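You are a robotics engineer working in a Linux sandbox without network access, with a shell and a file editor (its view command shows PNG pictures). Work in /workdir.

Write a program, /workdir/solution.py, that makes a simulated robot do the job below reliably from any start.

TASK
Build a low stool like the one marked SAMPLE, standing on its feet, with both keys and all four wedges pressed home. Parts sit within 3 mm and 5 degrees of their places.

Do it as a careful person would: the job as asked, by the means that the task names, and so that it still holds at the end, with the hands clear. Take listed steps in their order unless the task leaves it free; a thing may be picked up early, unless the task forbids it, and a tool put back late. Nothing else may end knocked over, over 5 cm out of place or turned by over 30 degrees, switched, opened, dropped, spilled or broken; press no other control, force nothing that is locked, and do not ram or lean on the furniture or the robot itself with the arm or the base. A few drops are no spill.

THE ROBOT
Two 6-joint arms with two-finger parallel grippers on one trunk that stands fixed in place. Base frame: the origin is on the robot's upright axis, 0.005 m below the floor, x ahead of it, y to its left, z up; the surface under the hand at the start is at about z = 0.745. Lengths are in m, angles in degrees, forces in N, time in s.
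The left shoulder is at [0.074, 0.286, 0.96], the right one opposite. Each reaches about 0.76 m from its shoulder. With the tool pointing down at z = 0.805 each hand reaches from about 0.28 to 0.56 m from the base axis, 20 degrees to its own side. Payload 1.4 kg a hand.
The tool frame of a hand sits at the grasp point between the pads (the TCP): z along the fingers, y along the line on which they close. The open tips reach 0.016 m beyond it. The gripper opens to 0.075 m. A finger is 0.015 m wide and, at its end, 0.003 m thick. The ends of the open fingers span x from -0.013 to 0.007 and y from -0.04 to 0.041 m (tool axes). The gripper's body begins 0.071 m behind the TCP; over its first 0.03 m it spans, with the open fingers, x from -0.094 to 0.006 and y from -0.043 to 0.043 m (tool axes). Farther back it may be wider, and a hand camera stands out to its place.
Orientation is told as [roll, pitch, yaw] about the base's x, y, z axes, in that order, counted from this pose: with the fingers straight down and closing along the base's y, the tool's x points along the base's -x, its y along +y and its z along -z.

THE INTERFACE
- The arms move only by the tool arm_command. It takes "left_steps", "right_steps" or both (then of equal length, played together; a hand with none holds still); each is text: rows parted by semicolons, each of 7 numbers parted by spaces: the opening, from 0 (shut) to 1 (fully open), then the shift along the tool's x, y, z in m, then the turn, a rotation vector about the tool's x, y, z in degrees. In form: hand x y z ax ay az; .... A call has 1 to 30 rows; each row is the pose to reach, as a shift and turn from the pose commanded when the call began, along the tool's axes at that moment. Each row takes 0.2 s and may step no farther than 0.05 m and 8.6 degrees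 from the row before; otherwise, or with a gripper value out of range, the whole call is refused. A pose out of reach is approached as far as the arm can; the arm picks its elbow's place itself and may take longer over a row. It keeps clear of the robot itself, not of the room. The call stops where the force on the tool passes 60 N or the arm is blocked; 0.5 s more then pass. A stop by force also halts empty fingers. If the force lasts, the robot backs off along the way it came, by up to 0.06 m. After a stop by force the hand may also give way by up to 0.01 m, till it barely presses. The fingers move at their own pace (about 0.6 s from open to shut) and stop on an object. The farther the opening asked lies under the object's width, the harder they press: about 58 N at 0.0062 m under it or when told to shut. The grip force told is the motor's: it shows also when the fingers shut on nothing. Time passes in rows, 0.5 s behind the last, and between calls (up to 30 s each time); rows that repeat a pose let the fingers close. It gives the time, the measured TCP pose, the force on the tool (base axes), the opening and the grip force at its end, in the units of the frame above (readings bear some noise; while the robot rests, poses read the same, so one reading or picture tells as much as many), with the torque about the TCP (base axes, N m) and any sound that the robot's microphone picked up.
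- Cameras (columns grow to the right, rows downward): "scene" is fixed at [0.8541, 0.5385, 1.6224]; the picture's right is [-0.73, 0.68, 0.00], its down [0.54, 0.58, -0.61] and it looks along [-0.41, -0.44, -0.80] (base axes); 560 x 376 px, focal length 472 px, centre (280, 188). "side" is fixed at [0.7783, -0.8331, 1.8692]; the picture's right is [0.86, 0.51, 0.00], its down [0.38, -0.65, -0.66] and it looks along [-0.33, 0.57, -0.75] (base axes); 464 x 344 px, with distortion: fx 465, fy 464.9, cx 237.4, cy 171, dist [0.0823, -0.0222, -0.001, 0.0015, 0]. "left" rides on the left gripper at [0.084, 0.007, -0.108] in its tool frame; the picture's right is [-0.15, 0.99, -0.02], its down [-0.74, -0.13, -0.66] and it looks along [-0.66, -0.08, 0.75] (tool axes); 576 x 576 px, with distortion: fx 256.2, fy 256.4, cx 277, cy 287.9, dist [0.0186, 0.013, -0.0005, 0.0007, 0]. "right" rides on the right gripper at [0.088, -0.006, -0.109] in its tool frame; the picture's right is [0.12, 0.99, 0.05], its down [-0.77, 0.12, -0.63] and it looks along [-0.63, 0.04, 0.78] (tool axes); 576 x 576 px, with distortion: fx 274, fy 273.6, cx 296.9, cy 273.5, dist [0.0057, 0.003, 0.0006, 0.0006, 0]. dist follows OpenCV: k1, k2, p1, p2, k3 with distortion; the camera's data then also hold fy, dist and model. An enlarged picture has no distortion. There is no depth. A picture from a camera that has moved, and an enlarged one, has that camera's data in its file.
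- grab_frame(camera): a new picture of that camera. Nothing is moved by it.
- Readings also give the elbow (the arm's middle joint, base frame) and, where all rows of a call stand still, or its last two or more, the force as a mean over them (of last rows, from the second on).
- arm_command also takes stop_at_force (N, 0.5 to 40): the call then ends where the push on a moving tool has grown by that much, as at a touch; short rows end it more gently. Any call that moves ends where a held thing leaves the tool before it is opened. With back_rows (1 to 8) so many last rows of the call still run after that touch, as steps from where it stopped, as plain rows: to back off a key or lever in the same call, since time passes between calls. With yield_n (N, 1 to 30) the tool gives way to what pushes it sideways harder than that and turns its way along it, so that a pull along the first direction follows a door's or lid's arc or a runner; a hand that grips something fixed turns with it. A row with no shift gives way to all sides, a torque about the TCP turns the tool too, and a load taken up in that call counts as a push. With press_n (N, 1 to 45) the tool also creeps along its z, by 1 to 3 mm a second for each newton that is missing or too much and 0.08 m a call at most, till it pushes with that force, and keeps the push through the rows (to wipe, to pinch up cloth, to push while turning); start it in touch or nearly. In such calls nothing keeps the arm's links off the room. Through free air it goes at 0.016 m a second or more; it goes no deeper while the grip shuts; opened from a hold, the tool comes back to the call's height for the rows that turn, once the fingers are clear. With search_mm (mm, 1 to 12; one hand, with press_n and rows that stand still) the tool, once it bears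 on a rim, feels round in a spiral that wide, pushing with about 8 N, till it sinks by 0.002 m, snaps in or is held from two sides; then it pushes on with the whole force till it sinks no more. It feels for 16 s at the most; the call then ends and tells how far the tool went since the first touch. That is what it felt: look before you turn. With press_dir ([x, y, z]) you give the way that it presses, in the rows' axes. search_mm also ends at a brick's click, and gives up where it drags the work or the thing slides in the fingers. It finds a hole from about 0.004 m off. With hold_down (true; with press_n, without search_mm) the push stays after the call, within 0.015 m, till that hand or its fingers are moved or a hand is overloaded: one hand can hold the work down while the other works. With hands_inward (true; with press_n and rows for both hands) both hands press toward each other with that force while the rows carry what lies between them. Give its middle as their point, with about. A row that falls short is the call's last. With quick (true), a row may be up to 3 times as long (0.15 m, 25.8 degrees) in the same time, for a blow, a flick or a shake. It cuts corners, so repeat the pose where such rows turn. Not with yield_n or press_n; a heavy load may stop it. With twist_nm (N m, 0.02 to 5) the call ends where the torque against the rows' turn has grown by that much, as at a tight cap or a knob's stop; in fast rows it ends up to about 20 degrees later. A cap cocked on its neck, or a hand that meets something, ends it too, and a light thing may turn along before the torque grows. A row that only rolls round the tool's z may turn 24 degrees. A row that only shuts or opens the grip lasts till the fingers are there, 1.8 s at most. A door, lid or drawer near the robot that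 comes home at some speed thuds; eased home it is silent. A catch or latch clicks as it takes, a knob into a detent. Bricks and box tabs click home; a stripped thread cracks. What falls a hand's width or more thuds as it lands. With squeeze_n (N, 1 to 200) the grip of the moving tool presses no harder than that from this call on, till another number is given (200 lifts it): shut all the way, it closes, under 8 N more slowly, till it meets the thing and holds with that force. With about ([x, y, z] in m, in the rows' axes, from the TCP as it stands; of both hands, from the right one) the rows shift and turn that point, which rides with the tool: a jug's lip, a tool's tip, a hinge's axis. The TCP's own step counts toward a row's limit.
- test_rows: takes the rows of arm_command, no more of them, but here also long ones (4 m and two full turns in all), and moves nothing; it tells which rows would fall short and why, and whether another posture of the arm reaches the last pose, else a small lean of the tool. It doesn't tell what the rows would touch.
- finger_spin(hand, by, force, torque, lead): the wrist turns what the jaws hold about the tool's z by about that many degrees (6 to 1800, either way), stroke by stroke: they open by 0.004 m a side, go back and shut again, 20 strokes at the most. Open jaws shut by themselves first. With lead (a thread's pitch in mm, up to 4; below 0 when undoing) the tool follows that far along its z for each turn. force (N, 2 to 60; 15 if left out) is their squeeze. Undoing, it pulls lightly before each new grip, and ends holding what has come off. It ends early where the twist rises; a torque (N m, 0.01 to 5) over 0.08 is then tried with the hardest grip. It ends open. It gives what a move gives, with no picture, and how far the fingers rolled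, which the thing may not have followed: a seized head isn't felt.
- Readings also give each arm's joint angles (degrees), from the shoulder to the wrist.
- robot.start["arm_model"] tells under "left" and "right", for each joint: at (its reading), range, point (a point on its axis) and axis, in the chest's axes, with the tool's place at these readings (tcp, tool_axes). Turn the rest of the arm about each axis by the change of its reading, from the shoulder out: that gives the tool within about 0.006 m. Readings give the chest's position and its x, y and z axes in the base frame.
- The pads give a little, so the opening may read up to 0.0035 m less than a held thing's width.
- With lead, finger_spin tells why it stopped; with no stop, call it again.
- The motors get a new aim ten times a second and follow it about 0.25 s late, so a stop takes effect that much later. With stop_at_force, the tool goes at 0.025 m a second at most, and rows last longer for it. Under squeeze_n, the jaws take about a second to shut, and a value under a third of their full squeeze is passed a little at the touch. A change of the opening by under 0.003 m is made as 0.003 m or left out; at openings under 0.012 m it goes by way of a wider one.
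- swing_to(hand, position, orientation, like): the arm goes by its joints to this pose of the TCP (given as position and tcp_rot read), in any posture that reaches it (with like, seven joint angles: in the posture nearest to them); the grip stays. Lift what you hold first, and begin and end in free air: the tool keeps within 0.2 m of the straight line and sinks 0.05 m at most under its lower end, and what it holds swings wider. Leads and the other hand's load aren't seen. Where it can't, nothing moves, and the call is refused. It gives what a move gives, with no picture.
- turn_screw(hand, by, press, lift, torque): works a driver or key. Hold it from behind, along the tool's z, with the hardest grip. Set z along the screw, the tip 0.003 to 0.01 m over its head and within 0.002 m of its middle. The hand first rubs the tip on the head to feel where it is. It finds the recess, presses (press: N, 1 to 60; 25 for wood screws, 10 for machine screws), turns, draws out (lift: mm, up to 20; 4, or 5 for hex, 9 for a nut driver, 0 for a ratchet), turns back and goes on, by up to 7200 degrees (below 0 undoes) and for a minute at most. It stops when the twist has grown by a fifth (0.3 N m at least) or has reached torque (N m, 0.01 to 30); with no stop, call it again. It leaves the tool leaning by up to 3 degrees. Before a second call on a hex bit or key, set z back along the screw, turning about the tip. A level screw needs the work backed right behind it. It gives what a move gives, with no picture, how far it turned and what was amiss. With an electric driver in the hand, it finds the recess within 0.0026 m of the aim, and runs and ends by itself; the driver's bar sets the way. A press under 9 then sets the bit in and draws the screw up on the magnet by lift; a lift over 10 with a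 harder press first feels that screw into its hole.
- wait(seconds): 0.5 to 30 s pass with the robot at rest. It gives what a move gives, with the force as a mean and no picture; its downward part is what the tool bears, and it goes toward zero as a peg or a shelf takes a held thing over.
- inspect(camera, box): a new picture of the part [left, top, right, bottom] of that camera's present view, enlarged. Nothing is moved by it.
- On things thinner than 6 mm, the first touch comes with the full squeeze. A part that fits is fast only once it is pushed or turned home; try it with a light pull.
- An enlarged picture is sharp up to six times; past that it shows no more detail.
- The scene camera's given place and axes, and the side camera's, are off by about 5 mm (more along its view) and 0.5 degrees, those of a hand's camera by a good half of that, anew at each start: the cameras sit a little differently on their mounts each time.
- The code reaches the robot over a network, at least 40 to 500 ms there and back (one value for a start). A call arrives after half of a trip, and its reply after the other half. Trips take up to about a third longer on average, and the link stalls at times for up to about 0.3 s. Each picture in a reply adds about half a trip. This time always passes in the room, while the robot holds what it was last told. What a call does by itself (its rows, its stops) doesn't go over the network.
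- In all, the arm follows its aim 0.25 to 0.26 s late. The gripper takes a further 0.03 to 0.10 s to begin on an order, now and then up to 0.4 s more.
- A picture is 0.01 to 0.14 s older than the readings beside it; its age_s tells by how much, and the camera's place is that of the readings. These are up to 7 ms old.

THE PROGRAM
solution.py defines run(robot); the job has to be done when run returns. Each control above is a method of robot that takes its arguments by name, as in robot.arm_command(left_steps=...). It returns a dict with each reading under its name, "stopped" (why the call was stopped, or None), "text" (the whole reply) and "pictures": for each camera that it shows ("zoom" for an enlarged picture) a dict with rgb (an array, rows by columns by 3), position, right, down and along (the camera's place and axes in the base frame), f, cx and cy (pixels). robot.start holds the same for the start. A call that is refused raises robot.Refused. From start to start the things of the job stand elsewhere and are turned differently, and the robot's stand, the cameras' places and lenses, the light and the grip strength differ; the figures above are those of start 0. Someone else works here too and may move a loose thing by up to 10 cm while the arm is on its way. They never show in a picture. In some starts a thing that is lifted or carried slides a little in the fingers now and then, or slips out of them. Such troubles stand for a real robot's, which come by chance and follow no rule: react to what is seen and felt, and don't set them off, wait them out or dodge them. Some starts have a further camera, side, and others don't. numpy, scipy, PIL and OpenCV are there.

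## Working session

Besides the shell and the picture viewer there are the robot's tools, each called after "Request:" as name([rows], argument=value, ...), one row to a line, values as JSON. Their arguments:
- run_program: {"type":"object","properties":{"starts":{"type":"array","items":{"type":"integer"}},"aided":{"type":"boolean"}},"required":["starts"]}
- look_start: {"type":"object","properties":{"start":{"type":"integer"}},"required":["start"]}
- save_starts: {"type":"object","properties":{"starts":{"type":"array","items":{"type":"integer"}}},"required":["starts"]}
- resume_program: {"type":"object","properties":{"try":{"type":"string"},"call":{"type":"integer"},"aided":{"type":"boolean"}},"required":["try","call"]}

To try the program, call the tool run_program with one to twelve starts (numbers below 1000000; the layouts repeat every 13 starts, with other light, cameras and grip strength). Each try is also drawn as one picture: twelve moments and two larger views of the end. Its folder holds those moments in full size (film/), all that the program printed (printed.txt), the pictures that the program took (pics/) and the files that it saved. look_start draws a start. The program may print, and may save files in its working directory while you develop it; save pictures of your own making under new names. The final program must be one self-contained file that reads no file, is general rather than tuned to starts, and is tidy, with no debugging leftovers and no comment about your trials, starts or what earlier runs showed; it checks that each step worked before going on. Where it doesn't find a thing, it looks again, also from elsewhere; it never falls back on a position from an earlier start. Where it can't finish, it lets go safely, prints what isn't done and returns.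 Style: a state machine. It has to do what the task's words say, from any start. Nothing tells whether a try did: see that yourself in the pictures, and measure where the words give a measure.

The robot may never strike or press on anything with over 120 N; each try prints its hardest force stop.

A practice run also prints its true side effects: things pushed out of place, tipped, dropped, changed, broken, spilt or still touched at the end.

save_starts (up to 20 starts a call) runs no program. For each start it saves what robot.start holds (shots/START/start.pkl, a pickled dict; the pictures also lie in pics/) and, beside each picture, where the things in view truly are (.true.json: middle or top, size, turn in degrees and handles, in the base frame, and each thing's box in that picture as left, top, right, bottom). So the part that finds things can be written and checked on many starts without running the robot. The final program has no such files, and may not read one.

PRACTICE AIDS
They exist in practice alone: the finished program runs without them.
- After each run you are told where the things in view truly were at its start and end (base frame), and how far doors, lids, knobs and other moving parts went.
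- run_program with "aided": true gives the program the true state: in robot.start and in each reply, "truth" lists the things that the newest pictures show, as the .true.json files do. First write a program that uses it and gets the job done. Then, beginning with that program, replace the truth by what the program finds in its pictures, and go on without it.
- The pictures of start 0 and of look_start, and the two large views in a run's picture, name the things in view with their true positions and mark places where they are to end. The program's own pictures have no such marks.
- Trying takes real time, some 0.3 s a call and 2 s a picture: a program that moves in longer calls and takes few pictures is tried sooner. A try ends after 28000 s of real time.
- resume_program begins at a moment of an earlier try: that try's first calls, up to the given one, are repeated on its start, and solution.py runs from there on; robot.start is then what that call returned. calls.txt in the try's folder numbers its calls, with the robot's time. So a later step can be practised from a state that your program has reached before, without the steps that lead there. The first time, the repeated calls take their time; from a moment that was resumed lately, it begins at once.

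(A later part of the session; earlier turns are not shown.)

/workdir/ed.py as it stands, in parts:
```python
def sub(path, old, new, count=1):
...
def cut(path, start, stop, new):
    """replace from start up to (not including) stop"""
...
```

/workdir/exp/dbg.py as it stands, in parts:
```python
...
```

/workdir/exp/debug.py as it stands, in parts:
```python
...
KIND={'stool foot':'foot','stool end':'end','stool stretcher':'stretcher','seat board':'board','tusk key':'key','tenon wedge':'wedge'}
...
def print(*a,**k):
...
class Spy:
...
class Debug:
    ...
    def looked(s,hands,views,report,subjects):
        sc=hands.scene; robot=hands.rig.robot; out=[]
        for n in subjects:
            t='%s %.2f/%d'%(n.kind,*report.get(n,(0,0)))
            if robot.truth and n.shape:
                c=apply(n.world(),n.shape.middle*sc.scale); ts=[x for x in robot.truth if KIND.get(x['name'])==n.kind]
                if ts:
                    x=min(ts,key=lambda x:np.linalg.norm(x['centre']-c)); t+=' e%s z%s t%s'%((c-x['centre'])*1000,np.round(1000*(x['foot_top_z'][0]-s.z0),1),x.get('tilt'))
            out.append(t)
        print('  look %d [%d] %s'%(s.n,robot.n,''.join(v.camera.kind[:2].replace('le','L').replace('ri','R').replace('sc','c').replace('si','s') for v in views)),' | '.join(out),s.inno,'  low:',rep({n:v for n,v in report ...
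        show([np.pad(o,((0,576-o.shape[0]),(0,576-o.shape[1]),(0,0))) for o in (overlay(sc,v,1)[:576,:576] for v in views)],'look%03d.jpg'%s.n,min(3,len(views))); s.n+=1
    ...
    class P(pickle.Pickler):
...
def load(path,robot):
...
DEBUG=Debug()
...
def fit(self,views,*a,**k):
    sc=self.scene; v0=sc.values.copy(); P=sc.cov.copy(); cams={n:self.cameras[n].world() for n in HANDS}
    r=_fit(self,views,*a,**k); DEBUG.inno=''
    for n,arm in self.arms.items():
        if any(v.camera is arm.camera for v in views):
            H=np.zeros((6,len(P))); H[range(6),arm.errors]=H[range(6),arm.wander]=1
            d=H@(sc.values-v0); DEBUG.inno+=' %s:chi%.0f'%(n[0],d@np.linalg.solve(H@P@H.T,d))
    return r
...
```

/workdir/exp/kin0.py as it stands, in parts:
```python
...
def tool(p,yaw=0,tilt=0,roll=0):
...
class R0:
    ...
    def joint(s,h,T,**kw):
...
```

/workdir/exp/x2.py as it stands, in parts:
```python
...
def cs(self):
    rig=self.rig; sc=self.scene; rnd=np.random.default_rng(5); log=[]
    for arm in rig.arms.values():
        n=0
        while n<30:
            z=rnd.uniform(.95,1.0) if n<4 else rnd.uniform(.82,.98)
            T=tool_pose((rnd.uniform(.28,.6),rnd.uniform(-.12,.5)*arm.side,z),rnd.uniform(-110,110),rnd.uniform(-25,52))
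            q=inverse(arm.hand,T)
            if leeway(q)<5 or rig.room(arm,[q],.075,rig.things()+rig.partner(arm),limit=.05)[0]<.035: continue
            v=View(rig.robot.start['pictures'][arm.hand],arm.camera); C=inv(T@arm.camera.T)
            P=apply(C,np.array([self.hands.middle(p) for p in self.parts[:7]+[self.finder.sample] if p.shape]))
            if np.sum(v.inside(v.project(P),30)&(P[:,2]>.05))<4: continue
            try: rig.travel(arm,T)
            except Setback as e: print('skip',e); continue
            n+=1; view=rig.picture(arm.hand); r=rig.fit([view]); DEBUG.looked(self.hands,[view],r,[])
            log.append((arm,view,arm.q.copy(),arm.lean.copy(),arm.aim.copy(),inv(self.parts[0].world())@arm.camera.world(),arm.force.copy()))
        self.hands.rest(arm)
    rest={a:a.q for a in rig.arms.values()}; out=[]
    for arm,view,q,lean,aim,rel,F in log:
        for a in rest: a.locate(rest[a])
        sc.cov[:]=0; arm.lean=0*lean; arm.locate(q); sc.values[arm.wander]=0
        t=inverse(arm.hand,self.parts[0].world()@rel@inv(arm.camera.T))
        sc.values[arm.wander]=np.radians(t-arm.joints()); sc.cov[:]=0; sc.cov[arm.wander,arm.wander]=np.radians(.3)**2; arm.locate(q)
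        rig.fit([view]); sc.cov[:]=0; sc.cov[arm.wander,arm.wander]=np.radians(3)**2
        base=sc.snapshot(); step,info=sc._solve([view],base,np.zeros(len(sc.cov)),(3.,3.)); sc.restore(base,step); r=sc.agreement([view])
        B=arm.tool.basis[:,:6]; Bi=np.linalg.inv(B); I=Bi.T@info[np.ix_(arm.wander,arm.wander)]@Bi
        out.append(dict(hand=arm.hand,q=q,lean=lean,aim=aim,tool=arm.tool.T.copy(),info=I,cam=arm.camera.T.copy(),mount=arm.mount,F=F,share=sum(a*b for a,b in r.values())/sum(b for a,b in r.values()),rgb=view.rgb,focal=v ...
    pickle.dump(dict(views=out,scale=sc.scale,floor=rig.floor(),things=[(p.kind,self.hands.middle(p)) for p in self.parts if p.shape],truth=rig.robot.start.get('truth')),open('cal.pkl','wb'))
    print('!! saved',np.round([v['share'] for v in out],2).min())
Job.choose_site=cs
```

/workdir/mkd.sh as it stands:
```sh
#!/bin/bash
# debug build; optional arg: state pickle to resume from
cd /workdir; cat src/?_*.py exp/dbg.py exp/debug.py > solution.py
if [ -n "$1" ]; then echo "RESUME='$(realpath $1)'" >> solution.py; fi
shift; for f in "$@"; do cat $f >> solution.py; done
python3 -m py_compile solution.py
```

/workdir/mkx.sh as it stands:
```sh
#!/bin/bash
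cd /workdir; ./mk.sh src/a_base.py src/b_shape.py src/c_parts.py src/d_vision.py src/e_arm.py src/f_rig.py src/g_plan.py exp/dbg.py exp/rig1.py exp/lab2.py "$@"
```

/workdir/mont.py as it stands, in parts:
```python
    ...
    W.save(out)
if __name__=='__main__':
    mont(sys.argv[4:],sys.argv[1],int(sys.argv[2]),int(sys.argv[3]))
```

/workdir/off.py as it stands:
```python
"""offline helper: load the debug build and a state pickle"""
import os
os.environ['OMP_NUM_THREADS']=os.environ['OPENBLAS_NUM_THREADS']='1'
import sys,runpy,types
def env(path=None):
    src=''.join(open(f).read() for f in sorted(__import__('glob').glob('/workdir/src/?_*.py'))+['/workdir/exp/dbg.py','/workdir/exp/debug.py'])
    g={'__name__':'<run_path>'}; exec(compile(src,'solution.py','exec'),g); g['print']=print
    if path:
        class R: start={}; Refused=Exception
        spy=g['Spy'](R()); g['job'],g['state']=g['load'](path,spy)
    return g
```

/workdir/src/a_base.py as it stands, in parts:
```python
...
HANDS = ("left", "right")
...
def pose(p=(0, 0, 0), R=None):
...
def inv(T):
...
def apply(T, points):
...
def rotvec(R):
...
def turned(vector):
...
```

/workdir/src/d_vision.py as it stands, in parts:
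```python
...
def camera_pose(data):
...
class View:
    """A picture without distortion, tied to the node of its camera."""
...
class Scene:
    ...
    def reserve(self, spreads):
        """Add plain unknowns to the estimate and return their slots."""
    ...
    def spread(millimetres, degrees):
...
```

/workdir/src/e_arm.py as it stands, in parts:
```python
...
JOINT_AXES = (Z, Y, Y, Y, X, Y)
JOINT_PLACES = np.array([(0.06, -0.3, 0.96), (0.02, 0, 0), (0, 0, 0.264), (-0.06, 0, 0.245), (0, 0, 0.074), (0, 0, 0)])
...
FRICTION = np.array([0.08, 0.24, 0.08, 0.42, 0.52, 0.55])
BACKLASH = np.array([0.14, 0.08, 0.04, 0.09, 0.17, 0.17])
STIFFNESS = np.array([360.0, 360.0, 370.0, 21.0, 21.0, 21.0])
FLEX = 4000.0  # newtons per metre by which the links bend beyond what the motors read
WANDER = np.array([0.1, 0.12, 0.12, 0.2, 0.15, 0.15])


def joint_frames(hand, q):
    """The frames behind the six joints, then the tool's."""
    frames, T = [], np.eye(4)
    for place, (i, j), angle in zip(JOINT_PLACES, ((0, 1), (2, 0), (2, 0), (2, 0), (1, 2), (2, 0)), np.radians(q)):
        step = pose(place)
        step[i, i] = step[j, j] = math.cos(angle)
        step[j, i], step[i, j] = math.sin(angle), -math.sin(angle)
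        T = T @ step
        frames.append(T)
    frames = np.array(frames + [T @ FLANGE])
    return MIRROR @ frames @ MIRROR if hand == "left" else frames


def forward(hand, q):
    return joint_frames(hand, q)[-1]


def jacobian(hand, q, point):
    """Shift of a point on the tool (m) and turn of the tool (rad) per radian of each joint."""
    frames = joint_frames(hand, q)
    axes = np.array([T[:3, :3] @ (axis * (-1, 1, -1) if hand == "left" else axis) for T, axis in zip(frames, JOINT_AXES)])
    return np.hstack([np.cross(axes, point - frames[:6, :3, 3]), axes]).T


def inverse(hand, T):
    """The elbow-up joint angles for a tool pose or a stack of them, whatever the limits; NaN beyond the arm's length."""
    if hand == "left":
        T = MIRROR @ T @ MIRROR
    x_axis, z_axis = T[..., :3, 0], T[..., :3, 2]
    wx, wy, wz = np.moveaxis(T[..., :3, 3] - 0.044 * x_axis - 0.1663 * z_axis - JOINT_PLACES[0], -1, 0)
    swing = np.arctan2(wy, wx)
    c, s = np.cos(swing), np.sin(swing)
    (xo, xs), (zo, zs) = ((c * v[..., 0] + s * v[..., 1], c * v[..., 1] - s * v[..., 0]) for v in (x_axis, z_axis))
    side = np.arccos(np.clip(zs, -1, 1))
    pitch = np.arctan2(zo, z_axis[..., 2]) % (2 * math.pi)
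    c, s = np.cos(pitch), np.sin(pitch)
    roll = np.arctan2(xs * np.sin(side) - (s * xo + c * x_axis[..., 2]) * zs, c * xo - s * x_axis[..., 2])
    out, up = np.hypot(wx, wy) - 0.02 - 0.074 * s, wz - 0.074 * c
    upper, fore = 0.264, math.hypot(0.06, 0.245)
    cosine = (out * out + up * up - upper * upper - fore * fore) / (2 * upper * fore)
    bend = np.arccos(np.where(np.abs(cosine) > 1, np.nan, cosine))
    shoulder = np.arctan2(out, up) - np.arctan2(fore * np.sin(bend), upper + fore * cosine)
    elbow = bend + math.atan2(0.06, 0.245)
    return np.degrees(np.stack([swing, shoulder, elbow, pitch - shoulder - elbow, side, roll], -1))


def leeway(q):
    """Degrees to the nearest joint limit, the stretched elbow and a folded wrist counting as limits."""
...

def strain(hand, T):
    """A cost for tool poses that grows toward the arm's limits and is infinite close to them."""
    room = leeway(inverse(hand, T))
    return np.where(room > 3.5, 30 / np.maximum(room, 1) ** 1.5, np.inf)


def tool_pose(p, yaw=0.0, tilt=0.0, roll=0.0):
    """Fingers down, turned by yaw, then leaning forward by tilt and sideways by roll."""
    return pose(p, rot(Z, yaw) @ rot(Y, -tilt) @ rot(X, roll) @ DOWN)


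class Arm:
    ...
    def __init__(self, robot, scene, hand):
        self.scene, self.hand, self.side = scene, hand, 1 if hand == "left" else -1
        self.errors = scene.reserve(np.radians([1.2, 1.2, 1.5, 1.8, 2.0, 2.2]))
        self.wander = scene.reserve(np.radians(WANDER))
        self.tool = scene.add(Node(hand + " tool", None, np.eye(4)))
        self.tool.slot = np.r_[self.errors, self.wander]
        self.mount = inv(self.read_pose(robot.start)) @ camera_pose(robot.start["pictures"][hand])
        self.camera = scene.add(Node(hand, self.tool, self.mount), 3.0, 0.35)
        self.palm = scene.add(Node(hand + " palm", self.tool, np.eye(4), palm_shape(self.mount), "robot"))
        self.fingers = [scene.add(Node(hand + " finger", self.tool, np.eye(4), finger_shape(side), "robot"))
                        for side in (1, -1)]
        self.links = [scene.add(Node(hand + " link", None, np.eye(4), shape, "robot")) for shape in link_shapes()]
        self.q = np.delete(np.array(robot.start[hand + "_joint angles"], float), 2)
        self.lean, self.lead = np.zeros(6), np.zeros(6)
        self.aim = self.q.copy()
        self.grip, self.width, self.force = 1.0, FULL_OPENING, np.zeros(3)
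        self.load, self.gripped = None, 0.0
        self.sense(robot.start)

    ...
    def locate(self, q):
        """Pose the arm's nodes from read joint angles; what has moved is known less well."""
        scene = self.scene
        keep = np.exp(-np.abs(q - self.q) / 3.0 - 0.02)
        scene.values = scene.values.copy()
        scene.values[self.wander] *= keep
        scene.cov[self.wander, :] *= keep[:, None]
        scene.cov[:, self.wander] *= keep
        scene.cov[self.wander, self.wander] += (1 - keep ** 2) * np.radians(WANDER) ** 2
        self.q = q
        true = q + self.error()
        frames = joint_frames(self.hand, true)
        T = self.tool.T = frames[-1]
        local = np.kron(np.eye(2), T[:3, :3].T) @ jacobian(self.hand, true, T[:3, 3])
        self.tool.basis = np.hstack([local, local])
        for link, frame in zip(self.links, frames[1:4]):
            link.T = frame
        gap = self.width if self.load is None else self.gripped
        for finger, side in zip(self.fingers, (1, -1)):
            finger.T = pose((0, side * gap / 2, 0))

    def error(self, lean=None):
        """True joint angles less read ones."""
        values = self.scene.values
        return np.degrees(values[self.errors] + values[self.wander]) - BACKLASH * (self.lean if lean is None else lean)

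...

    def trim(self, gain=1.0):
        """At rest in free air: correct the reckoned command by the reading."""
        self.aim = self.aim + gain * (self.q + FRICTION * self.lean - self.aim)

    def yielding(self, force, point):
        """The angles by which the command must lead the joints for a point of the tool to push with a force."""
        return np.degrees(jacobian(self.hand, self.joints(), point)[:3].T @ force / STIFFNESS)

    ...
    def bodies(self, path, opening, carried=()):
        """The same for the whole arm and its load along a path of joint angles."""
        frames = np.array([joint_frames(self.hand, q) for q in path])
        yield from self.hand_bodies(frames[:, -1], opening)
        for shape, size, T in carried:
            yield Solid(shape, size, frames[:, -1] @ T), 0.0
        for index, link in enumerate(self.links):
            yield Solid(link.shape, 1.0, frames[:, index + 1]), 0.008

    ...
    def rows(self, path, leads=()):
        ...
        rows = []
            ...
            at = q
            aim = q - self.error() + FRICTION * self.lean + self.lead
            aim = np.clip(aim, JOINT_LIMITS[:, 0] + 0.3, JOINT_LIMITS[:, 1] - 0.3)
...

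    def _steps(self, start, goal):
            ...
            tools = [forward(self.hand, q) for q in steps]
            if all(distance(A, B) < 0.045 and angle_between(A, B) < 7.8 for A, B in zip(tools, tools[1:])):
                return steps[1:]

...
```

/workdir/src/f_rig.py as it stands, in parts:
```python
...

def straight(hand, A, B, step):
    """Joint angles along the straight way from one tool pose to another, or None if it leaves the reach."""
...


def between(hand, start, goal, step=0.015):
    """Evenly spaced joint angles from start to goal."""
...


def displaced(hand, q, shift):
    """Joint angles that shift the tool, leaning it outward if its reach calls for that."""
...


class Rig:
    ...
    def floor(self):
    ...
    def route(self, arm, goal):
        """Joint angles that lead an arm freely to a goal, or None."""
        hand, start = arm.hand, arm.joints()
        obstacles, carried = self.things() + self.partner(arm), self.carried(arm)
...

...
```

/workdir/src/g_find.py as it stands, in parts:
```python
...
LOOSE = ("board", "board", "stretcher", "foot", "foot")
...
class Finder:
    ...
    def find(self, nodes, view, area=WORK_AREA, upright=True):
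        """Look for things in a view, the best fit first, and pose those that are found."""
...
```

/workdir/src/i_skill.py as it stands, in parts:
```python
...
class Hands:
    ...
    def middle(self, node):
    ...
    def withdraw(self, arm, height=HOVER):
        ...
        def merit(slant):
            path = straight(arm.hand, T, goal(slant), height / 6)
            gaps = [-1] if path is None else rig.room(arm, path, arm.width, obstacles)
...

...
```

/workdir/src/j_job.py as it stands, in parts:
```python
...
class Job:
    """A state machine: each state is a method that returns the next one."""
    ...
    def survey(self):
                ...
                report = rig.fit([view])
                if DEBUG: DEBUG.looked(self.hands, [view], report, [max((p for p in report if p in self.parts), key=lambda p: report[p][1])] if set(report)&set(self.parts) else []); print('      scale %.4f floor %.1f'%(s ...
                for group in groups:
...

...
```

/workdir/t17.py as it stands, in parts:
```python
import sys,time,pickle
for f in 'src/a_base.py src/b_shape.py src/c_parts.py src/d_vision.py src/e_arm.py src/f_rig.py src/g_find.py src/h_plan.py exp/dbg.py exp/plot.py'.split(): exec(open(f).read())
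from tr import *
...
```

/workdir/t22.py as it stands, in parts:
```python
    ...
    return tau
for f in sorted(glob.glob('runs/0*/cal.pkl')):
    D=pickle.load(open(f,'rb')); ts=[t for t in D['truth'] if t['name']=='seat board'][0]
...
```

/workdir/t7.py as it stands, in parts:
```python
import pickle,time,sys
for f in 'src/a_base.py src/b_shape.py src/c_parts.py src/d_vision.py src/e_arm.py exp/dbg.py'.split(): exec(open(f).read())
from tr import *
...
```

```bash
cd /workdir && cat > t23.py <<'E'
import off,glob,pickle,sys
g=off.env(); globals().update({k:v for k,v in g.items() if k!='__name__'})
from scipy.optimize import minimize
np.set_printoptions(precision=2,suppress=True,linewidth=200)
def grav(hand,q):
    F=joint_frames(hand,q); tau=np.zeros(6)
    for k,m,c in ((1,1.47,(0,0,.13)),(2,.98,(-.05,0,.12)),(3,.47,(-.05,0,.06)),(4,.4,(0,.036,0)),(6,.75,(-.044,0,-.11))):
        J=jacobian(hand,q,apply(F[k],c))[2]; J[min(k,5)+1:]=0; tau-=9.81*m*J
    return tau
def tw(F,p):  # twist of frame F (mm,deg) -> motion of point p (mm,deg) in world
    R=F[:3,:3]; return np.block([[R,np.cross(R.T,(p-F[:3,3])*1000).T*np.pi/180],[0*R,R]])
def build(f):
    D=pickle.load(open(f,'rb')); V=D['views']; n=len(V); y=[]; B=collections.defaultdict(lambda:{}); N=np.zeros((6*n,6*n))
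    def put(group,key,i,col): B[group].setdefault(key,np.zeros(6*n))[6*i:6*i+6]=col
    for i,v in enumerate(V):
        h,q=v['hand'],v['q']; e0=np.median([inverse(h,u['tool'])-u['q'] for u in V if u['hand']==h],0)
        F=joint_frames(h,q+e0); C=v['tool']@v['cam']; P=F[-1]@v['mount']; p=P[:3,3]
        J=jacobian(h,q+e0,p)*np.r_[[1000*np.pi/180]*3,1,1,1][:,None]
        y.append(np.r_[(C-P)[:3,3]*1000,np.degrees(rotvec(C[:3,:3]@P[:3,:3].T))]+J@e0)
        A=tw(v['tool'],p)*np.r_[[1000]*3,[180/np.pi]*3]; N[6*i:6*i+6,6*i:6*i+6]=A@np.linalg.inv(v['info'])@A.T
        W=tw(pose((.45,0,.74)),p)
        for k in range(6):
            put('W',k,i,W[:,k]*[10,10,10,.01,.01,2][k]); put('mountT' if k<3 else 'mountR',(h,k),i,tw(P,p)[:,k])
            put('off%d'%k,h,i,J[:,k]); put('white%d'%k,i,i,J[:,k]); put('lean',(h,k),i,J[:,k]*v['lean'][k])
            put('grav%d'%k,h,i,J[:,k]*grav(h,q)[k])
            for m in (1,2,3,4,6,9):
                put('harm%d'%m,(h,k,0),i,J[:,k]*np.sin(np.radians(m*q[k]))); put('harm%d'%m,(h,k,1),i,J[:,k]*np.cos(np.radians(m*q[k])))
            put('slope',(h,k),i,J[:,k]*(q[k]-[0,20,90,60,90,0][k])/100)
            put('baseT' if k<3 else 'baseR',(h,k),i,tw(pose(F[0,:3,3]),p)[:,k])
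            for j in range(6): put('linkT' if k<3 else 'linkR',(h,j,k),i,tw(F[j],p)[:,k])
            put('noiseT' if k<3 else 'noiseR',(i,k),i,np.eye(6)[k])
        for k in (3,4): put('Wtilt',k,i,W[:,k])
        put('W',6,i,np.r_[(p-(.45,0,.74))*20,0,0,0])
    return np.concatenate(y),{k:np.array(list(b.values())).T for k,b in B.items()},N,V
if __name__=='__main__':
    data=[build(f) for f in sorted(glob.glob('runs/0*/cal.pkl'))]
    names=[k for k in data[0][1] if k not in ('W','grav0','grav5')]
    Ks=[np.array([B[k]@B[k].T for k in names]+[N]) for y,B,N,V in data]
    def nll(x):
        f=0; gr=np.zeros(len(x))
        for (y,B,N,V),K in zip(data,Ks):
            S=np.tensordot(np.exp(2*x),K,1)+B['W']@B['W'].T; Si=np.linalg.inv(S); a=Si@y
            f+=.5*(y@a+np.linalg.slogdet(S)[1]); gr+=np.exp(2*x)*np.tensordot(K,Si-np.outer(a,a),2)
        return f,gr
    r=minimize(nll,np.full(len(names)+1,-1.),jac=True,method='L-BFGS-B',bounds=[(-6,2.5)]*(len(names)+1))
    print(r.fun,{k:round(float(np.exp(v)),3) for k,v in zip(names+['N'],r.x)})
    for (y,B,N,V),K in zip(data,Ks):
        S=np.tensordot(np.exp(2*r.x),K,1)+B['W']@B['W'].T; a=np.linalg.solve(S,y); print('chi',y@a/len(y))
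        for k,v in zip(names,r.x):
            if B[k].shape[1]<=12 and np.exp(v)>.02: print('  ',k,np.exp(2*v)*B[k].T@a,end='')
        print()
E
time python3 t23.py
```

```text
-658.6826319320822 {'mountT': 2.624, 'off0': 1.237, 'white0': 0.111, 'lean': 0.056, 'harm1': 0.002, 'harm2': 0.059, 'harm3': 0.002, 'harm4': 0.002, 'harm6': 0.02, 'harm9': 0.007, 'slope': 0.002, 'baseT': 3.357, 'linkT': 0.784, 'noiseT': 0.611, 'off1': 0.341, 'white1': 0.002, 'grav1': 0.044, 'off2': 0.229, 'white2': 0.002, 'grav2': 0.067, 'mountR': 0.083, 'off3': 3.011, 'white3': 0.057, 'grav3': 0.597, 'baseR': 0.316, 'linkR': 0.062, 'noiseR': 0.023, 'off4': 1.465, 'white4': 0.023, 'grav4': 1.297, 'off5': 2.708, 'white5': 0.002, 'Wtilt': 0.525, 'N': 0.489}
chi 1.91468437019325
   mountT [-0.2  -0.4   3.35  0.45  0.96  6.3 ]   off0 [-0.96  1.5 ]   lean [-0.05 -0.04  0.02 -0.02 -0.08 -0.05 -0.03 -0.04  0.   -0.05 -0.08 -0.06]   baseT [ 2.14  3.3  -0.71 -1.62 -3.41  1.44]   off1 [0.17 0.2 ]   grav1 [0.06 0.04]   off2 [-0.15  0.01]   grav2 [-0.09  0.06]   mountR [ 0.08 -0.02 -0.02  0.08  0.02  0.03]   off3 [6.2  1.51]   grav3 [0.64 0.51]   baseR [ 0.15 -0.01  0.06 -0.05 -0.25  0.1 ]   off4 [-0.7   1.33]   grav4 [1.33 0.87]   off5 [2.79 0.71]   Wtilt [ 0.   -0.55]
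chi 0.527731008308591
   mountT [-1.13 -0.52 -5.    1.73 -0.47 -2.17]   off0 [ 0.09 -1.13]   lean [-0.06 -0.03 -0.02 -0.05 -0.09 -0.08 -0.05 -0.06  0.01 -0.02 -0.08 -0.05]   baseT [-0.68  3.2   1.2   1.24 -3.1  -0.68]   off1 [0.46 0.15]   grav1 [0.04 0.03]   off2 [0.21 0.01]   grav2 [ 0.06 -0.  ]   mountR [-0.01 -0.02 -0.01 -0.06  0.02  0.01]   off3 [-0.07  2.68]   grav3 [0.67 0.46]   baseR [ 0.09 -0.62 -0.01 -0.2   0.29 -0.07]   off4 [-2.19 -2.12]   grav4 [1.82 0.8 ]   off5 [0.96 2.58]   Wtilt [-0.07 -0.77]
chi 0.5228297338474864
   mountT [-3.23 -0.75 -2.31  0.31 -0.83  2.22]   off0 [ 1.19 -1.4 ]   lean [-0.04 -0.03  0.   -0.06 -0.09 -0.06 -0.06 -0.04 -0.01 -0.05 -0.07 -0.05]   baseT [-1.93 -1.32  1.19  2.37  1.66 -0.66]   off1 [0.07 0.38]   grav1 [0.04 0.04]   off2 [-0.03  0.12]   grav2 [0.01 0.05]   mountR [ 0.14 -0.05 -0.03  0.06  0.07  0.05]   off3 [-1.67  1.84]   grav3 [0.77 0.42]   baseR [-0.07  0.04 -0.08 -0.04 -0.34 -0.09]   off4 [ 0.37 -1.07]   grav4 [1.57 0.74]   off5 [ 0.2  -5.29]   Wtilt [-0.08 -0.72]
real	0m8.453s
user	0m8.002s
sys	0m0.444s
```

```bash
cd /workdir && python3 - <<'E'
s=open('exp/x2.py').read()
s=s.replace("log.append((arm,view,","log.append((arm,dict(rgb=view.rgb,f=view.focal[0],fy=view.focal[1],cx=view.centre[0]+.5,cy=view.centre[1]+.5),")
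s=s.replace("        for a in rest: a.locate","        view=View(view,arm.camera)\n        for a in rest: a.locate")
s=s.replace("print('!! saved',","import resource; print('!! saved',resource.getrusage(0).ru_maxrss//1000,")
open('exp/x2.py','w').write(s)
E
./mkd.sh "" exp/x2.py; cat > t24.py <<'E'
from t23 import *
H={'mountT': 2.6, 'off0': 1.2, 'white0': 0.1, 'lean': 0.06,'baseT': 3, 'linkT': 0.8, 'noiseT': 0.3, 'off1': 1, 'grav1': 0.05, 'off2': 1, 'grav2': 0.07, 'mountR': 0.3, 'off3': 3, 'grav3': 0.6, 'baseR': 0.3, 'linkR': 0.06, 'noiseR': 0.03, 'off4': 1.5, 'grav4': 1.3, 'off5': 2.7, 'Wtilt': 0.5}
y,B,N,V=build('runs/036_start10/cal.pkl')
S=sum(B[k]@B[k].T*v*v for k,v in H.items())+B['W']@B['W'].T+N; a=np.linalg.solve(S,y)
r=(0.09*B['noiseT'].T@a).reshape(-1,3)
for i,v in enumerate(V):
    if np.abs(r[i]).max()>.8: print(i+1,v['hand'],r[i],round(v['share'],2),v['q'].round())
E
python3 t24.py; grep -c . runs/036_start10/log.txt; grep "low: ." runs/036_start10/log.txt | cut -c1-100 | head -20
```

```text
1 left [-1.54  1.31 -0.86] 0.93 [-24.  43.  50.  54.  47. -52.]
2 left [ 2.19  1.23 -0.19] 0.93 [-12.   4.  94.  58.  79. -36.]
3 left [ 1.71  0.69 -0.12] 0.94 [-27.  10.  92.  70.  48. -88.]
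4 left [-4.65 -0.58  0.15] 0.93 [ 13.  44.  39.  80.  84. -30.]
5 left [-1.78 -0.15 -0.11] 0.9 [12. 48. 56. 75. 86. 34.]
6 left [ 0.8   0.1  -0.15] 0.94 [ 53.  26.  98.  49. 104.  88.]
7 left [-1.1   0.54  0.27] 0.93 [ 44.  14. 114.   7. 117.  28.]
8 left [ 0.75  0.53 -1.3 ] 0.98 [ -8.   6. 107.  63.  73.  81.]
9 left [ 1.17 -0.04  0.14] 0.95 [-12.   8. 100.  50.  72. -53.]
10 left [-1.94  0.76 -1.02] 0.93 [ 13. -11. 134.  16.  62. -37.]
14 left [1.06 0.   0.65] 0.94 [ -4.  36.  72.  66.  91. -62.]
15 left [ 2.18  0.69 -0.12] 0.94 [ -18.   27.   89.   60.   76. -103.]
16 left [-0.98 -0.78 -0.05] 0.94 [-21.   4. 133.  10.  66. -41.]
17 left [-0.85 -1.56  0.34] 0.94 [-33.  12. 127.  35.  51. -93.]
18 left [-1.65 -0.18 -0.36] 0.93 [  4.  46.  68.  42.  68. -53.]
19 left [-1.21  0.1  -0.92] 0.94 [ -1.  -9. 129.  38.  91.   0.]
20 left [ 1.7  -0.06  0.63] 0.96 [-8. 26. 93. 41. 91.  1.]
22 left [ 1.74 -0.25  0.21] 0.95 [ 13.  27.  85.  56.  72. -77.]
23 left [ 1.05 -0.2  -0.26] 0.93 [18. 15. 97. 21. 93.  1.]
24 left [ 3.01 -2.22  0.51] 0.9 [ 43.  48.  60.  30. 114.  26.]
25 left [-3.93  0.44 -0.8 ] 0.96 [ 14.  54.  50.  73.  95. 109.]
29 left [-1.08  1.58  0.28] 0.94 [ 37.  10. 121.  24. 105.  35.]
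30 left [ 3.07 -1.29  0.77] 0.91 [ 34.  39.  71.  65.  99. 100.]
65
  look 18 [44] L   l:chi2   low: wedge:0.40/5
  look 28 [64] L   l:chi3   low: wedge:0.52/7
```

Request:
run_program(starts=[0,9,11], aided=true)

```text
start 0: the program ran to its end; ended at 232 s after 130 calls; force stops 0; side effects: none; picture: runs/037_start0/film.png
truly, at the start (base frame, m): stool stretcher middle [0.498, -0.254, 0.767], turned 179.0 degrees; stool end middle [0.473, -0.36, 0.822], turned -96.0 degrees; stool foot middle [0.365, 0.092, 0.757], turned -157.0 degrees; seat board middle [0.44, -0.082, 0.754], turned 40.0 degrees; tusk key middle [0.341, -0.376, 0.78], turned -96.0 degrees; stool end middle [0.465, -0.439, 0.822], turned -96.0 degrees; stool foot middle [0.546, 0.133, 0.757], turned 173.0 degrees; seat board middle [0.358, 0.399, 0.754], turned 81.0 degrees; tusk key middle [0.334, -0.435, 0.78], turned -96.0 degrees; tenon wedge middle [0.291, -0.324, 0.771], turned -96.0 degrees; tenon wedge middle [0.286, -0.371, 0.771], turned -96.0 degrees; tenon wedge middle [0.281, -0.418, 0.771], turned -96.0 degrees; tenon wedge middle [0.276, -0.466, 0.771], turned -96.0 degrees
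truly, at the end (base frame, m): stool stretcher middle [0.498, -0.254, 0.767], turned 179.0 degrees; stool end middle [0.473, -0.36, 0.822], turned -96.0 degrees; stool foot middle [0.365, 0.092, 0.757], turned -157.0 degrees; seat board middle [0.44, -0.082, 0.754], turned 40.0 degrees; tusk key middle [0.341, -0.376, 0.78], turned -96.0 degrees; stool end middle [0.465, -0.439, 0.822], turned -96.0 degrees; stool foot middle [0.546, 0.133, 0.757], turned 173.0 degrees; seat board middle [0.358, 0.399, 0.754], turned 81.0 degrees; tusk key middle [0.334, -0.435, 0.78], turned -96.0 degrees; tenon wedge middle [0.291, -0.324, 0.771], turned -96.0 degrees; tenon wedge middle [0.286, -0.371, 0.771], turned -96.0 degrees; tenon wedge middle [0.281, -0.418, 0.771], turned -96.0 degrees; tenon wedge middle [0.276, -0.466, 0.771], turned -96.0 degrees
!! saved 315 0.76

start 9: the program ran to its end; ended at 260 s after 130 calls; force stops 0; side effects: none; picture: runs/037_start9/film.png
truly, at the start (base frame, m): stool stretcher middle [0.499, -0.057, 0.756], turned 94.0 degrees; stool end middle [0.617, -0.261, 0.808], turned -86.0 degrees; stool foot middle [0.632, 0.052, 0.746], turned -91.0 degrees; seat board middle [0.513, 0.24, 0.743], turned 12.0 degrees; tusk key middle [0.488, -0.298, 0.769], turned -86.0 degrees; stool end middle [0.622, -0.336, 0.808], turned -86.0 degrees; stool foot middle [0.519, 0.444, 0.746], turned -89.0 degrees; seat board middle [0.504, 0.338, 0.743], turned 0.0 degrees; tusk key middle [0.492, -0.355, 0.769], turned -86.0 degrees; tenon wedge middle [0.433, -0.258, 0.759], turned -86.0 degrees; tenon wedge middle [0.436, -0.303, 0.759], turned -86.0 degrees; tenon wedge middle [0.439, -0.348, 0.759], turned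 -86.0 degrees; tenon wedge middle [0.442, -0.393, 0.759], turned -86.0 degrees
truly, at the end (base frame, m): stool stretcher middle [0.499, -0.057, 0.756], turned 94.0 degrees; stool end middle [0.617, -0.261, 0.808], turned -86.0 degrees; stool foot middle [0.632, 0.052, 0.746], turned -91.0 degrees; seat board middle [0.513, 0.24, 0.743], turned 12.0 degrees; tusk key middle [0.488, -0.298, 0.769], turned -86.0 degrees; stool end middle [0.622, -0.336, 0.808], turned -86.0 degrees; stool foot middle [0.519, 0.444, 0.746], turned -89.0 degrees; seat board middle [0.504, 0.338, 0.743], turned 0.0 degrees; tusk key middle [0.492, -0.355, 0.769], turned -86.0 degrees; tenon wedge middle [0.433, -0.258, 0.759], turned -86.0 degrees; tenon wedge middle [0.436, -0.303, 0.759], turned -86.0 degrees; tenon wedge middle [0.439, -0.348, 0.759], turned -86.0 degrees; tenon wedge middle [0.442, -0.393, 0.759], turned -86.0 degrees
!! saved 302 0.8

start 11: the program ran to its end; ended at 227 s after 130 calls; force stops 0; side effects: none; picture: runs/037_start11/film.png
truly, at the start (base frame, m): stool stretcher middle [0.477, -0.21, 0.766], turned 86.0 degrees; stool end middle [0.511, -0.432, 0.82], turned -99.0 degrees; stool foot middle [0.599, -0.16, 0.757], turned -30.0 degrees; seat board middle [0.527, 0.081, 0.754], turned -23.0 degrees; tusk key middle [0.377, -0.44, 0.78], turned -99.0 degrees; stool end middle [0.499, -0.508, 0.82], turned -99.0 degrees; stool foot middle [0.63, 0.293, 0.757], turned -147.0 degrees; seat board middle [0.537, 0.191, 0.754], turned -14.0 degrees; tusk key middle [0.368, -0.498, 0.78], turned -99.0 degrees; tenon wedge middle [0.331, -0.387, 0.77], turned -99.0 degrees; tenon wedge middle [0.324, -0.433, 0.77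], turned -99.0 degrees; tenon wedge middle [0.317, -0.479, 0.77], turned -99.0 degrees; tenon wedge middle [0.31, -0.525, 0.77], turned -99.0 degrees
truly, at the end (base frame, m): stool stretcher middle [0.477, -0.21, 0.766], turned 86.0 degrees; stool end middle [0.511, -0.432, 0.82], turned -99.0 degrees; stool foot middle [0.599, -0.16, 0.757], turned -30.0 degrees; seat board middle [0.527, 0.081, 0.754], turned -23.0 degrees; tusk key middle [0.377, -0.44, 0.78], turned -99.0 degrees; stool end middle [0.499, -0.508, 0.82], turned -99.0 degrees; stool foot middle [0.63, 0.293, 0.757], turned -147.0 degrees; seat board middle [0.537, 0.191, 0.754], turned -14.0 degrees; tusk key middle [0.368, -0.498, 0.78], turned -99.0 degrees; tenon wedge middle [0.331, -0.387, 0.77], turned -99.0 degrees; tenon wedge middle [0.324, -0.433, 0.77], turned -99.0 degrees; tenon wedge middle [0.317, -0.479, 0.77], turned -99.0 degrees; tenon wedge middle [0.31, -0.525, 0.77], turned -99.0 degrees
!! saved 296 0.82
```

```bash
cd /workdir && sed -i "s#data=\[build(f) for f in sorted(glob.glob('runs/0\*/cal.pkl'))\]#data=[build(f) for f in sorted(glob.glob('runs/0*/cal.pkl')) if 'start10' not in f]#" t23.py && time python3 t23.py
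```

```text
-2019.7432176721547 {'mountT': 2.428, 'off0': 1.017, 'white0': 0.099, 'lean': 0.055, 'harm1': 0.012, 'harm2': 0.019, 'harm3': 0.002, 'harm4': 0.002, 'harm6': 0.018, 'harm9': 0.003, 'slope': 0.018, 'baseT': 2.49, 'linkT': 0.174, 'noiseT': 0.127, 'off1': 0.404, 'white1': 0.017, 'grav1': 0.041, 'off2': 0.269, 'white2': 0.008, 'grav2': 0.033, 'mountR': 0.144, 'off3': 1.676, 'white3': 0.056, 'grav3': 0.552, 'baseR': 0.265, 'linkR': 0.025, 'noiseR': 0.017, 'off4': 1.459, 'white4': 0.022, 'grav4': 1.422, 'off5': 2.303, 'white5': 0.002, 'Wtilt': 0.613, 'N': 0.844}
chi 1.0134553866987452
   mountT [-1.29 -0.32 -5.73  1.88 -0.54 -2.45]   off0 [ 0.09 -1.17]   lean [-0.05 -0.04  0.01 -0.04 -0.09 -0.07 -0.04 -0.06 -0.   -0.03 -0.09 -0.05]   baseT [-0.64  3.37  1.09  0.96 -3.29 -0.75]   off1 [0.49 0.14]   grav1 [0.04 0.04]   off2 [ 0.39 -0.12]   grav2 [0.05 0.02]   mountR [-0.01 -0.04 -0.03 -0.1   0.03  0.01]   off3 [-0.2   2.78]   grav3 [0.65 0.41]   baseR [ 0.08 -0.56 -0.01 -0.19  0.36 -0.08]   off4 [-2.19 -2.1 ]   grav4 [1.9  0.93]   off5 [0.93 2.55]   Wtilt [-0.04 -0.84]
chi 0.9312555721779573
   mountT [-3.53 -0.69 -2.74  0.3  -0.91  2.39]   off0 [ 1.25 -1.5 ]   lean [-0.04 -0.04 -0.   -0.05 -0.09 -0.06 -0.06 -0.06 -0.02 -0.05 -0.08 -0.05]   baseT [-1.66 -1.38  1.1   1.92  1.6  -0.78]   off1 [0.12 0.43]   grav1 [0.04 0.04]   off2 [-0.1   0.32]   grav2 [0.01 0.02]   mountR [ 0.21 -0.1  -0.05  0.08  0.11  0.06]   off3 [-1.56  1.85]   grav3 [0.69 0.42]   baseR [-0.05  0.09 -0.08 -0.06 -0.27 -0.1 ]   off4 [ 0.37 -1.06]   grav4 [1.73 0.83]   off5 [ 0.24 -5.32]   Wtilt [-0.06 -0.78]
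chi 1.1261186774762075
   mountT [-0.36  1.9   1.85 -2.12  1.49 -0.97]   off0 [-0.85  0.01]   lean [-0.03 -0.05 -0.02 -0.03 -0.08 -0.05 -0.05 -0.06 -0.01 -0.06 -0.09 -0.05]   baseT [ 0.77  0.9   0.09 -0.49 -1.04  0.41]   off1 [0.38 0.58]   grav1 [0.04 0.04]   off2 [ 0.28 -0.1 ]   grav2 [0.04 0.02]   mountR [-0.07  0.04  0.03  0.07  0.21  0.17]   off3 [ 0.44 -0.74]   grav3 [0.54 0.51]   baseR [ 0.11 -0.08  0.06 -0.1  -0.15  0.  ]   off4 [-1.27 -2.14]   grav4 [1.68 0.83]   off5 [ 0.48 -3.07]   Wtilt [-0.01 -1.  ]
chi 0.8586336331032531
   mountT [-2.8  -0.46 -3.38 -0.68  2.37 -0.85]   off0 [-0.45  0.32]   lean [-0.02 -0.06  0.   -0.01 -0.07 -0.05 -0.02 -0.07 -0.02 -0.03 -0.11 -0.04]   baseT [ 0.79  2.23 -0.59 -0.46 -2.44  1.  ]   off1 [0.47 0.19]   grav1 [0.04 0.04]   off2 [-0.19  0.33]   grav2 [0.02 0.02]   mountR [-0.28  0.16  0.14 -0.17  0.11  0.09]   off3 [1.79 0.51]   grav3 [0.6 0.5]   baseR [ 0.02 -0.11  0.03  0.07 -0.09  0.02]   off4 [-2.02  0.42]   grav4 [1.72 0.9 ]   off5 [-0.55  1.89]   Wtilt [ 0.02 -0.82]
chi 1.0139584381051336
   mountT [-3.35 -2.39  4.98 -2.02  3.12  2.45]   off0 [-0.98  1.32]   lean [-0.03 -0.05  0.   -0.03 -0.08 -0.06 -0.02 -0.06 -0.   -0.04 -0.09 -0.06]   baseT [ 1.63  0.63 -1.11 -1.48 -0.88  1.65]   off1 [ 0.57 -0.  ]   grav1 [0.04 0.04]   off2 [-0.22 -0.05]   grav2 [0.   0.01]   mountR [ 0.1   0.11  0.11  0.15 -0.01  0.02]   off3 [ 0.89 -3.07]   grav3 [0.68 0.4 ]   baseR [-0.   -0.36  0.07  0.15  0.18  0.09]   off4 [0.48 0.27]   grav4 [1.94 0.89]   off5 [ 1.88 -0.1 ]   Wtilt [-0.01 -0.7 ]
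real	0m9.202s
user	0m8.714s
sys	0m0.480s
```

```bash
cd /workdir && cp -r src src_v1 && python3 - <<'E'
from ed import *
import re,glob
sub('e_arm.py','''BACKLASH = np.array([0.14, 0.08, 0.04, 0.09, 0.17, 0.17])''','''BACKLASH = np.array([0.1, 0.06, 0.02, 0.06, 0.11, 0.09])''')
sub('e_arm.py','''WANDER = np.array([0.1, 0.12, 0.12, 0.2, 0.15, 0.15])
''','''# The links' masses (frame, kg, centre), and the degrees per newton metre by which their weight bends each joint.
MASSES = ((1, 1.47, (0, 0, 0.13)), (2, 0.98, (-0.05, 0, 0.12)), (3, 0.47, (-0.05, 0, 0.06)), (4, 0.4, (0, 0.036, 0)),
          (6, 0.75, (-0.044, 0, -0.11)))
SAG = {"left": np.array([0, 0.04, 0.025, 0.63, 1.8, 0]), "right": np.array([0, 0.04, 0.02, 0.45, 0.88, 0])}
# What is left unexplained of each joint's angle, with an empty and with a full hand (degrees).
WANDER = np.array([[0.11, 0.04, 0.05, 0.09, 0.07, 0.06], [0.11, 0.09, 0.1, 0.18, 0.15, 0.12]])
''')
sub('e_arm.py','''def jacobian(hand, q, point):
    """Shift of a point on the tool (m) and turn of the tool (rad) per radian of each joint."""
    frames = joint_frames(hand, q)
    axes = np.array([T[:3, :3] @ (axis * (-1, 1, -1) if hand == "left" else axis) for T, axis in zip(frames, JOINT_AXES)])
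    return np.hstack([np.cross(axes, point - frames[:6, :3, 3]), axes]).T
''','''def jacobian(hand, frames, point):
    """Shift of a point on the tool (m) and turn of the tool (rad) per radian of each joint."""
    axes = np.array([T[:3, :3] @ (axis * (-1, 1, -1) if hand == "left" else axis) for T, axis in zip(frames, JOINT_AXES)])
    return np.hstack([np.cross(axes, point - frames[:6, :3, 3]), axes]).T


def sag(hand, q):
    """The angles by which the arm's weight bends its joints beyond what they read."""
    frames = joint_frames(hand, q)
    return SAG[hand] * sum(-9.81 * mass * jacobian(hand, frames, apply(frames[link], centre))[2] * (np.arange(6) <= link)
                           for link, mass, centre in MASSES)
''')
cut('e_arm.py','def strain(hand, T):','def tool_pose','')
sub('e_arm.py','''        self.errors = scene.reserve(np.radians([1.2, 1.2, 1.5, 1.8, 2.0, 2.2]))
        self.wander = scene.reserve(np.radians(WANDER))
''','''        self.errors = scene.reserve(np.radians([1.2, 0.45, 0.4, 2.4, 1.8, 2.6]))
        self.wander = scene.reserve(np.radians(WANDER[0]))
        self.footing = scene.reserve(scene.spread((3, 3, 2), (0.25, 0.4, 0.1)))
        scene.values[self.footing[4]], scene.values[self.errors[1]] = np.radians([-0.9, 0.35])
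        self.base = np.eye(4)
''')
sub('e_arm.py','np.r_[self.errors, self.wander]','np.r_[self.errors, self.wander, self.footing]')
cut('e_arm.py','        scene.cov[self.wander, self.wander] +=','        for link, frame in zip','''        scene.cov[self.wander, self.wander] += (1 - keep ** 2) * np.radians(WANDER[int(self.load is not None)]) ** 2
        self.q = q
        shoulder, (shift, turn) = JOINT_PLACES[0] * (1, -self.side, 1), scene.values[self.footing].reshape(2, 3)
        self.base = pose(shoulder + shift, turned(turn)) @ pose(-shoulder)
        frames = self.frames(self.joints())
        T = self.tool.T = frames[-1]
        joints = jacobian(self.hand, frames, T[:3, 3])
        footing = np.eye(6)
        footing[:3, 3:] = np.cross(np.eye(3), T[:3, 3] - shoulder).T
        self.tool.basis = np.kron(np.eye(2), T[:3, :3].T) @ np.hstack([joints, joints, footing])
''')
cut('e_arm.py','    def error(self, lean=None):','    def trim(','''    def error(self, q):
        """True joint angles less read ones, in some posture."""
        values = self.scene.values
        return np.degrees(values[self.errors] + values[self.wander]) + sag(self.hand, q) - BACKLASH * self.lean

    def joints(self):
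        return self.q + self.error(self.q + np.degrees(self.scene.values[self.errors]))

    def frames(self, q):
        return self.base @ joint_frames(self.hand, q)

    def inverse(self, T):
        return inverse(self.hand, inv(self.base) @ T)

    def strain(self, T):
        """A cost for tool poses that grows toward the arm's limits and is infinite close to them."""
        room = leeway(self.inverse(T) - np.degrees(self.scene.values[self.errors]))
        return np.where(room > 3.5, 30 / np.maximum(room, 1) ** 1.5, np.inf)

''')
sub('e_arm.py','jacobian(self.hand, self.joints(), point)','jacobian(self.hand, self.frames(self.joints()), point)')
sub('e_arm.py','np.array([joint_frames(self.hand, q) for q in path])','np.array([self.frames(q) for q in path])')
sub('e_arm.py','self.error() +','self.error(q) +')
for f in ('f_rig.py','h_plan.py','i_skill.py','j_job.py'):
    s=open('src/'+f).read()
    s=re.sub(r'\b(inverse|strain)\(([\w.]+)\.hand, ',r'\2.\1(',s)
    s=s.replace('straight(arm.hand,','straight(arm,').replace('def straight(hand,','def straight(arm,').replace('inverse(hand, ','arm.inverse(')
    s=s.replace('def between(hand, ','def between(').replace('between(hand, ','between(').replace('displaced(hand,','displaced(arm,').replace('joint_frames(hand, q)','arm.frames(q)').replace('forward(hand, q)','arm.frames(q)[-1]')
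    s=s.replace('hand, start = arm.hand, arm.joints()','start = arm.joints()')
    open('src/'+f,'w').write(s)
s=open('exp/debug.py').read()
s=s.replace("H=np.zeros((6,len(P))); H[range(6),arm.errors]=H[range(6),arm.wander]=1","H=np.zeros((6,len(P))); H[:,arm.tool.slot]=arm.tool.basis")
s=s.replace("' %s:chi%.0f'%(n[0],d@np.linalg.solve(H@P@H.T,d))","' %s:chi%.0f/%.1fmm'%(n[0],d@np.linalg.solve(H@P@H.T,d),1000*np.linalg.norm(d[:3]))")
open('exp/debug.py','w').write(s)
E
grep -n "hand" src/f_rig.py | head -30; ls runs/036_start10/pics | head -14
cat > t25.py <<'E'
import off,glob,pickle,sys,json
from PIL import Image
g=off.env(); globals().update({k:v for k,v in g.items() if k!='__name__'})
d='runs/'+sys.argv[1]; N=int(sys.argv[2])
class R: start={}; Refused=Exception
spy=Spy(R()); load(d+'/state_000.pkl',spy); D=pickle.load(open(d+'/cal.pkl','rb')); spy.truth=D['truth']
job=Job(spy); rig=job.rig; sc=job.scene; finder=job.finder
def pic(f):
    j=json.load(open(f[:-4]+'.json')); j['rgb']=np.array(Image.open(f).convert('RGB')); return j
files=[f for f in sorted(glob.glob(d+'/pics/*.png')) if '/000_' not in f]; n=len(rig.cameras); views=[]
for f in files[:n]:
    name=f[:-4].split('_')[-1]; j=pic(f)
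    if name in HANDS: a=rig.arms[name]; a.locate(inverse(name,camera_pose(j)@inv(a.mount)))
    views.append(View(j,rig.cameras[name]))
groups = [[finder.sample], [finder.end_rack], [finder.key_rack], job.parts[:len(LOOSE)]]
for view in views[:n-2]:
    for group in groups: finder.find(group,view)
rig.fit(views)
for view in views:
    for group in groups: finder.find(group,view)
ts=[t for t in D['truth'] if t['name']=='seat board'][0]
for arm in rig.arms.values():
    q0=arm.q; out=[]
    for i,v in enumerate([v for v in D['views'] if v['hand']==arm.hand][:N]):
        arm.lean=v['lean']; arm.locate(v['q'])
        view=View(dict(rgb=v['rgb'],f=v['focal'][0],fy=v['focal'][1],cx=v['centre'][0]+.5,cy=v['centre'][1]+.5),arm.camera)
        r=rig.fit([view]); out.append(DEBUG.inno[6:-2]+'(%d)'%(100*sum(a*b for a,b in r.values())/sum(b for a,b in r.values())))
        if i in (5,N-1): print('   ',i,'scale %.4f floor %.1f'%(sc.scale,rig.floor()*1000),np.degrees(sc.values[arm.errors]),'mount',(inv(arm.mount)@arm.camera.T)[:3,3]*1000,np.sqrt(np.diag(sc.cov)[arm.camera.slot[:3]])*1000,'base',sc.values[arm.footing]*np.r_[[1000]*3,[57.3]*3])
    print(arm.hand,' '.join(out)); arm.locate(q0)
E=[min((job.hands.middle(p)-t['centre'] for t in D['truth'] if KIND.get(t['name'])==p.kind),key=np.linalg.norm)*1000 for p in job.parts if p.shape]
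print(d,'true scale %.4f floor %.0f'%(ts['size'][0]/.28,1000*ts['foot_top_z'][0]),'err',np.mean(E,0),np.std(E,0))
E
(python3 t25.py 036_start10 16 > o1.txt 2>&1 &  python3 t25.py 037_start11 16 > o2.txt 2>&1; wait); cat o1.txt o2.txt
```

```text
44:        self.arms = {hand: Arm(robot, self.scene, hand) for hand in HANDS}
45:        self.cameras = {hand: arm.camera for hand, arm in self.arms.items()}
111:        """The solids of all things that no hand carries, but for some."""
117:        """The solids that ride with a hand, in its tool's axes."""
123:        other = self.arms["left" if arm.hand == "right" else "right"]
182:            reply = self.robot.arm_command(**{arm.hand + "_steps": arm.text(rows) for arm, rows in parts.items()}, **options)
194:            raise Setback("no free way for the %s arm" % arm.hand)
202:            raise Setback("a pose is beyond the %s arm's reach" % arm.hand)
220:                raise Setback("the %s hand bears on something" % arm.hand)
000_left.json
000_left.png
000_right.json
000_right.png
000_scene.json
000_scene.png
000_side.json
000_side.png
003_scene.json
003_scene.png
004_side.json
004_side.png
005_left.json
005_left.png
    5 scale 0.9645 floor 745.4 [-0.8  1.2 -1.9  6.6 -0.6  2.6] mount [ 1.  -2.9  1.5] [0.8 0.6 0.5] base [ 6.4 14.4 -1.5  0.5 -0.6  0. ]
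    15 scale 0.9592 floor 747.0 [-0.6  1.  -1.7  6.5 -0.4  2.4] mount [-0.9 -1.9  2.3] [0.7 0.2 0.2] base [ 5.5 14.  -2.7  0.2 -0.6  0.1]
left 14/3.9(91) 3/1.7(91) 5/3.6(92) 49/8.4(79) 10/3.1(88) 21/7.4(88) 15/4.3(92) 2/1.9(96) 11/1.6(94) 6/2.8(91) 2/0.4(92) 3/2.2(93) 1/1.6(94) 3/1.5(91) 4/1.3(93) 5/2.8(91)
    5 scale 0.9583 floor 746.1 [ 1.1  1.2 -0.2  1.2  1.3  0.6] mount [-0.9  1.2  4.3] [0.7 0.6 0.5] base [-2.1  1.   2.3 -0.  -1.   0. ]
    15 scale 0.9559 floor 748.9 [ 1.1  0.9 -1.3  2.5  1.4  0.6] mount [-0.2  0.4  5.1] [0.7 0.3 0.2] base [-0.9  2.2 -0.1  0.  -0.8  0. ]
right 2/3.7(91) 1/2.0(91) 2/2.6(87) 1/0.4(90) 2/2.1(92) 4/1.3(87) 3/1.7(85) 14/5.4(89) 0/0.4(89) 1/0.5(87) 2/2.0(89) 2/1.1(84) 1/1.3(87) 1/0.9(86) 2/1.0(27) 2/1.6(89)
runs/036_start10 true scale 0.9393 floor 749 err [-6.7 10.1  0.3] [3.5 5.4 0.6]
    5 scale 0.9671 floor 745.8 [-0.3  0.6 -0.2  1.7 -2.  -0.5] mount [-2.7 -0.3 -3.4] [0.8 0.6 0.4] base [ -2.5 -14.8  -0.6   0.   -1.    0. ]
    15 scale 0.9663 floor 746.7 [-0.3  0.6 -0.3  1.9 -2.  -0.5] mount [-2.8 -0.4 -3.5] [0.8 0.3 0.2] base [ -2.2 -15.4  -0.5   0.   -1.    0. ]
left 16/11.1(91) 6/3.4(92) 2/1.6(94) 1/1.6(93) 3/2.7(94) 3/1.5(92) 3/2.2(95) 0/0.7(93) 0/0.5(98) 1/0.5(90) 2/0.8(88) 2/1.8(96) 0/0.3(94) 1/1.1(92) 1/0.6(96) 1/0.7(93)
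    5 scale 0.9664 floor 747.2 [0.1 0.  0.1 1.  0.3 1.9] mount [-0.5  2.1 -0.8] [0.7 0.3 0.3] base [ -5.5 -17.   -0.1   0.   -0.8   0. ]
    15 scale 0.9665 floor 746.3 [0.  0.1 0.3 0.6 0.4 1.9] mount [-0.5  2.  -0.8] [0.7 0.2 0.2] base [ -5.8 -16.7   0.6   0.   -0.9   0. ]
right 15/10.6(88) 6/6.9(94) 3/1.6(93) 1/0.9(87) 0/0.3(92) 1/0.7(81) 1/0.4(93) 0/0.5(90) 2/1.1(87) 2/1.2(92) 2/0.8(93) 2/0.3(90) 0/0.5(96) 0/0.5(90) 0/0.5(91) 1/0.3(87)
runs/037_start11 true scale 0.9679 floor 745 err [-10.3 -16.2   1.4] [1.4 0.5 0.3]
```

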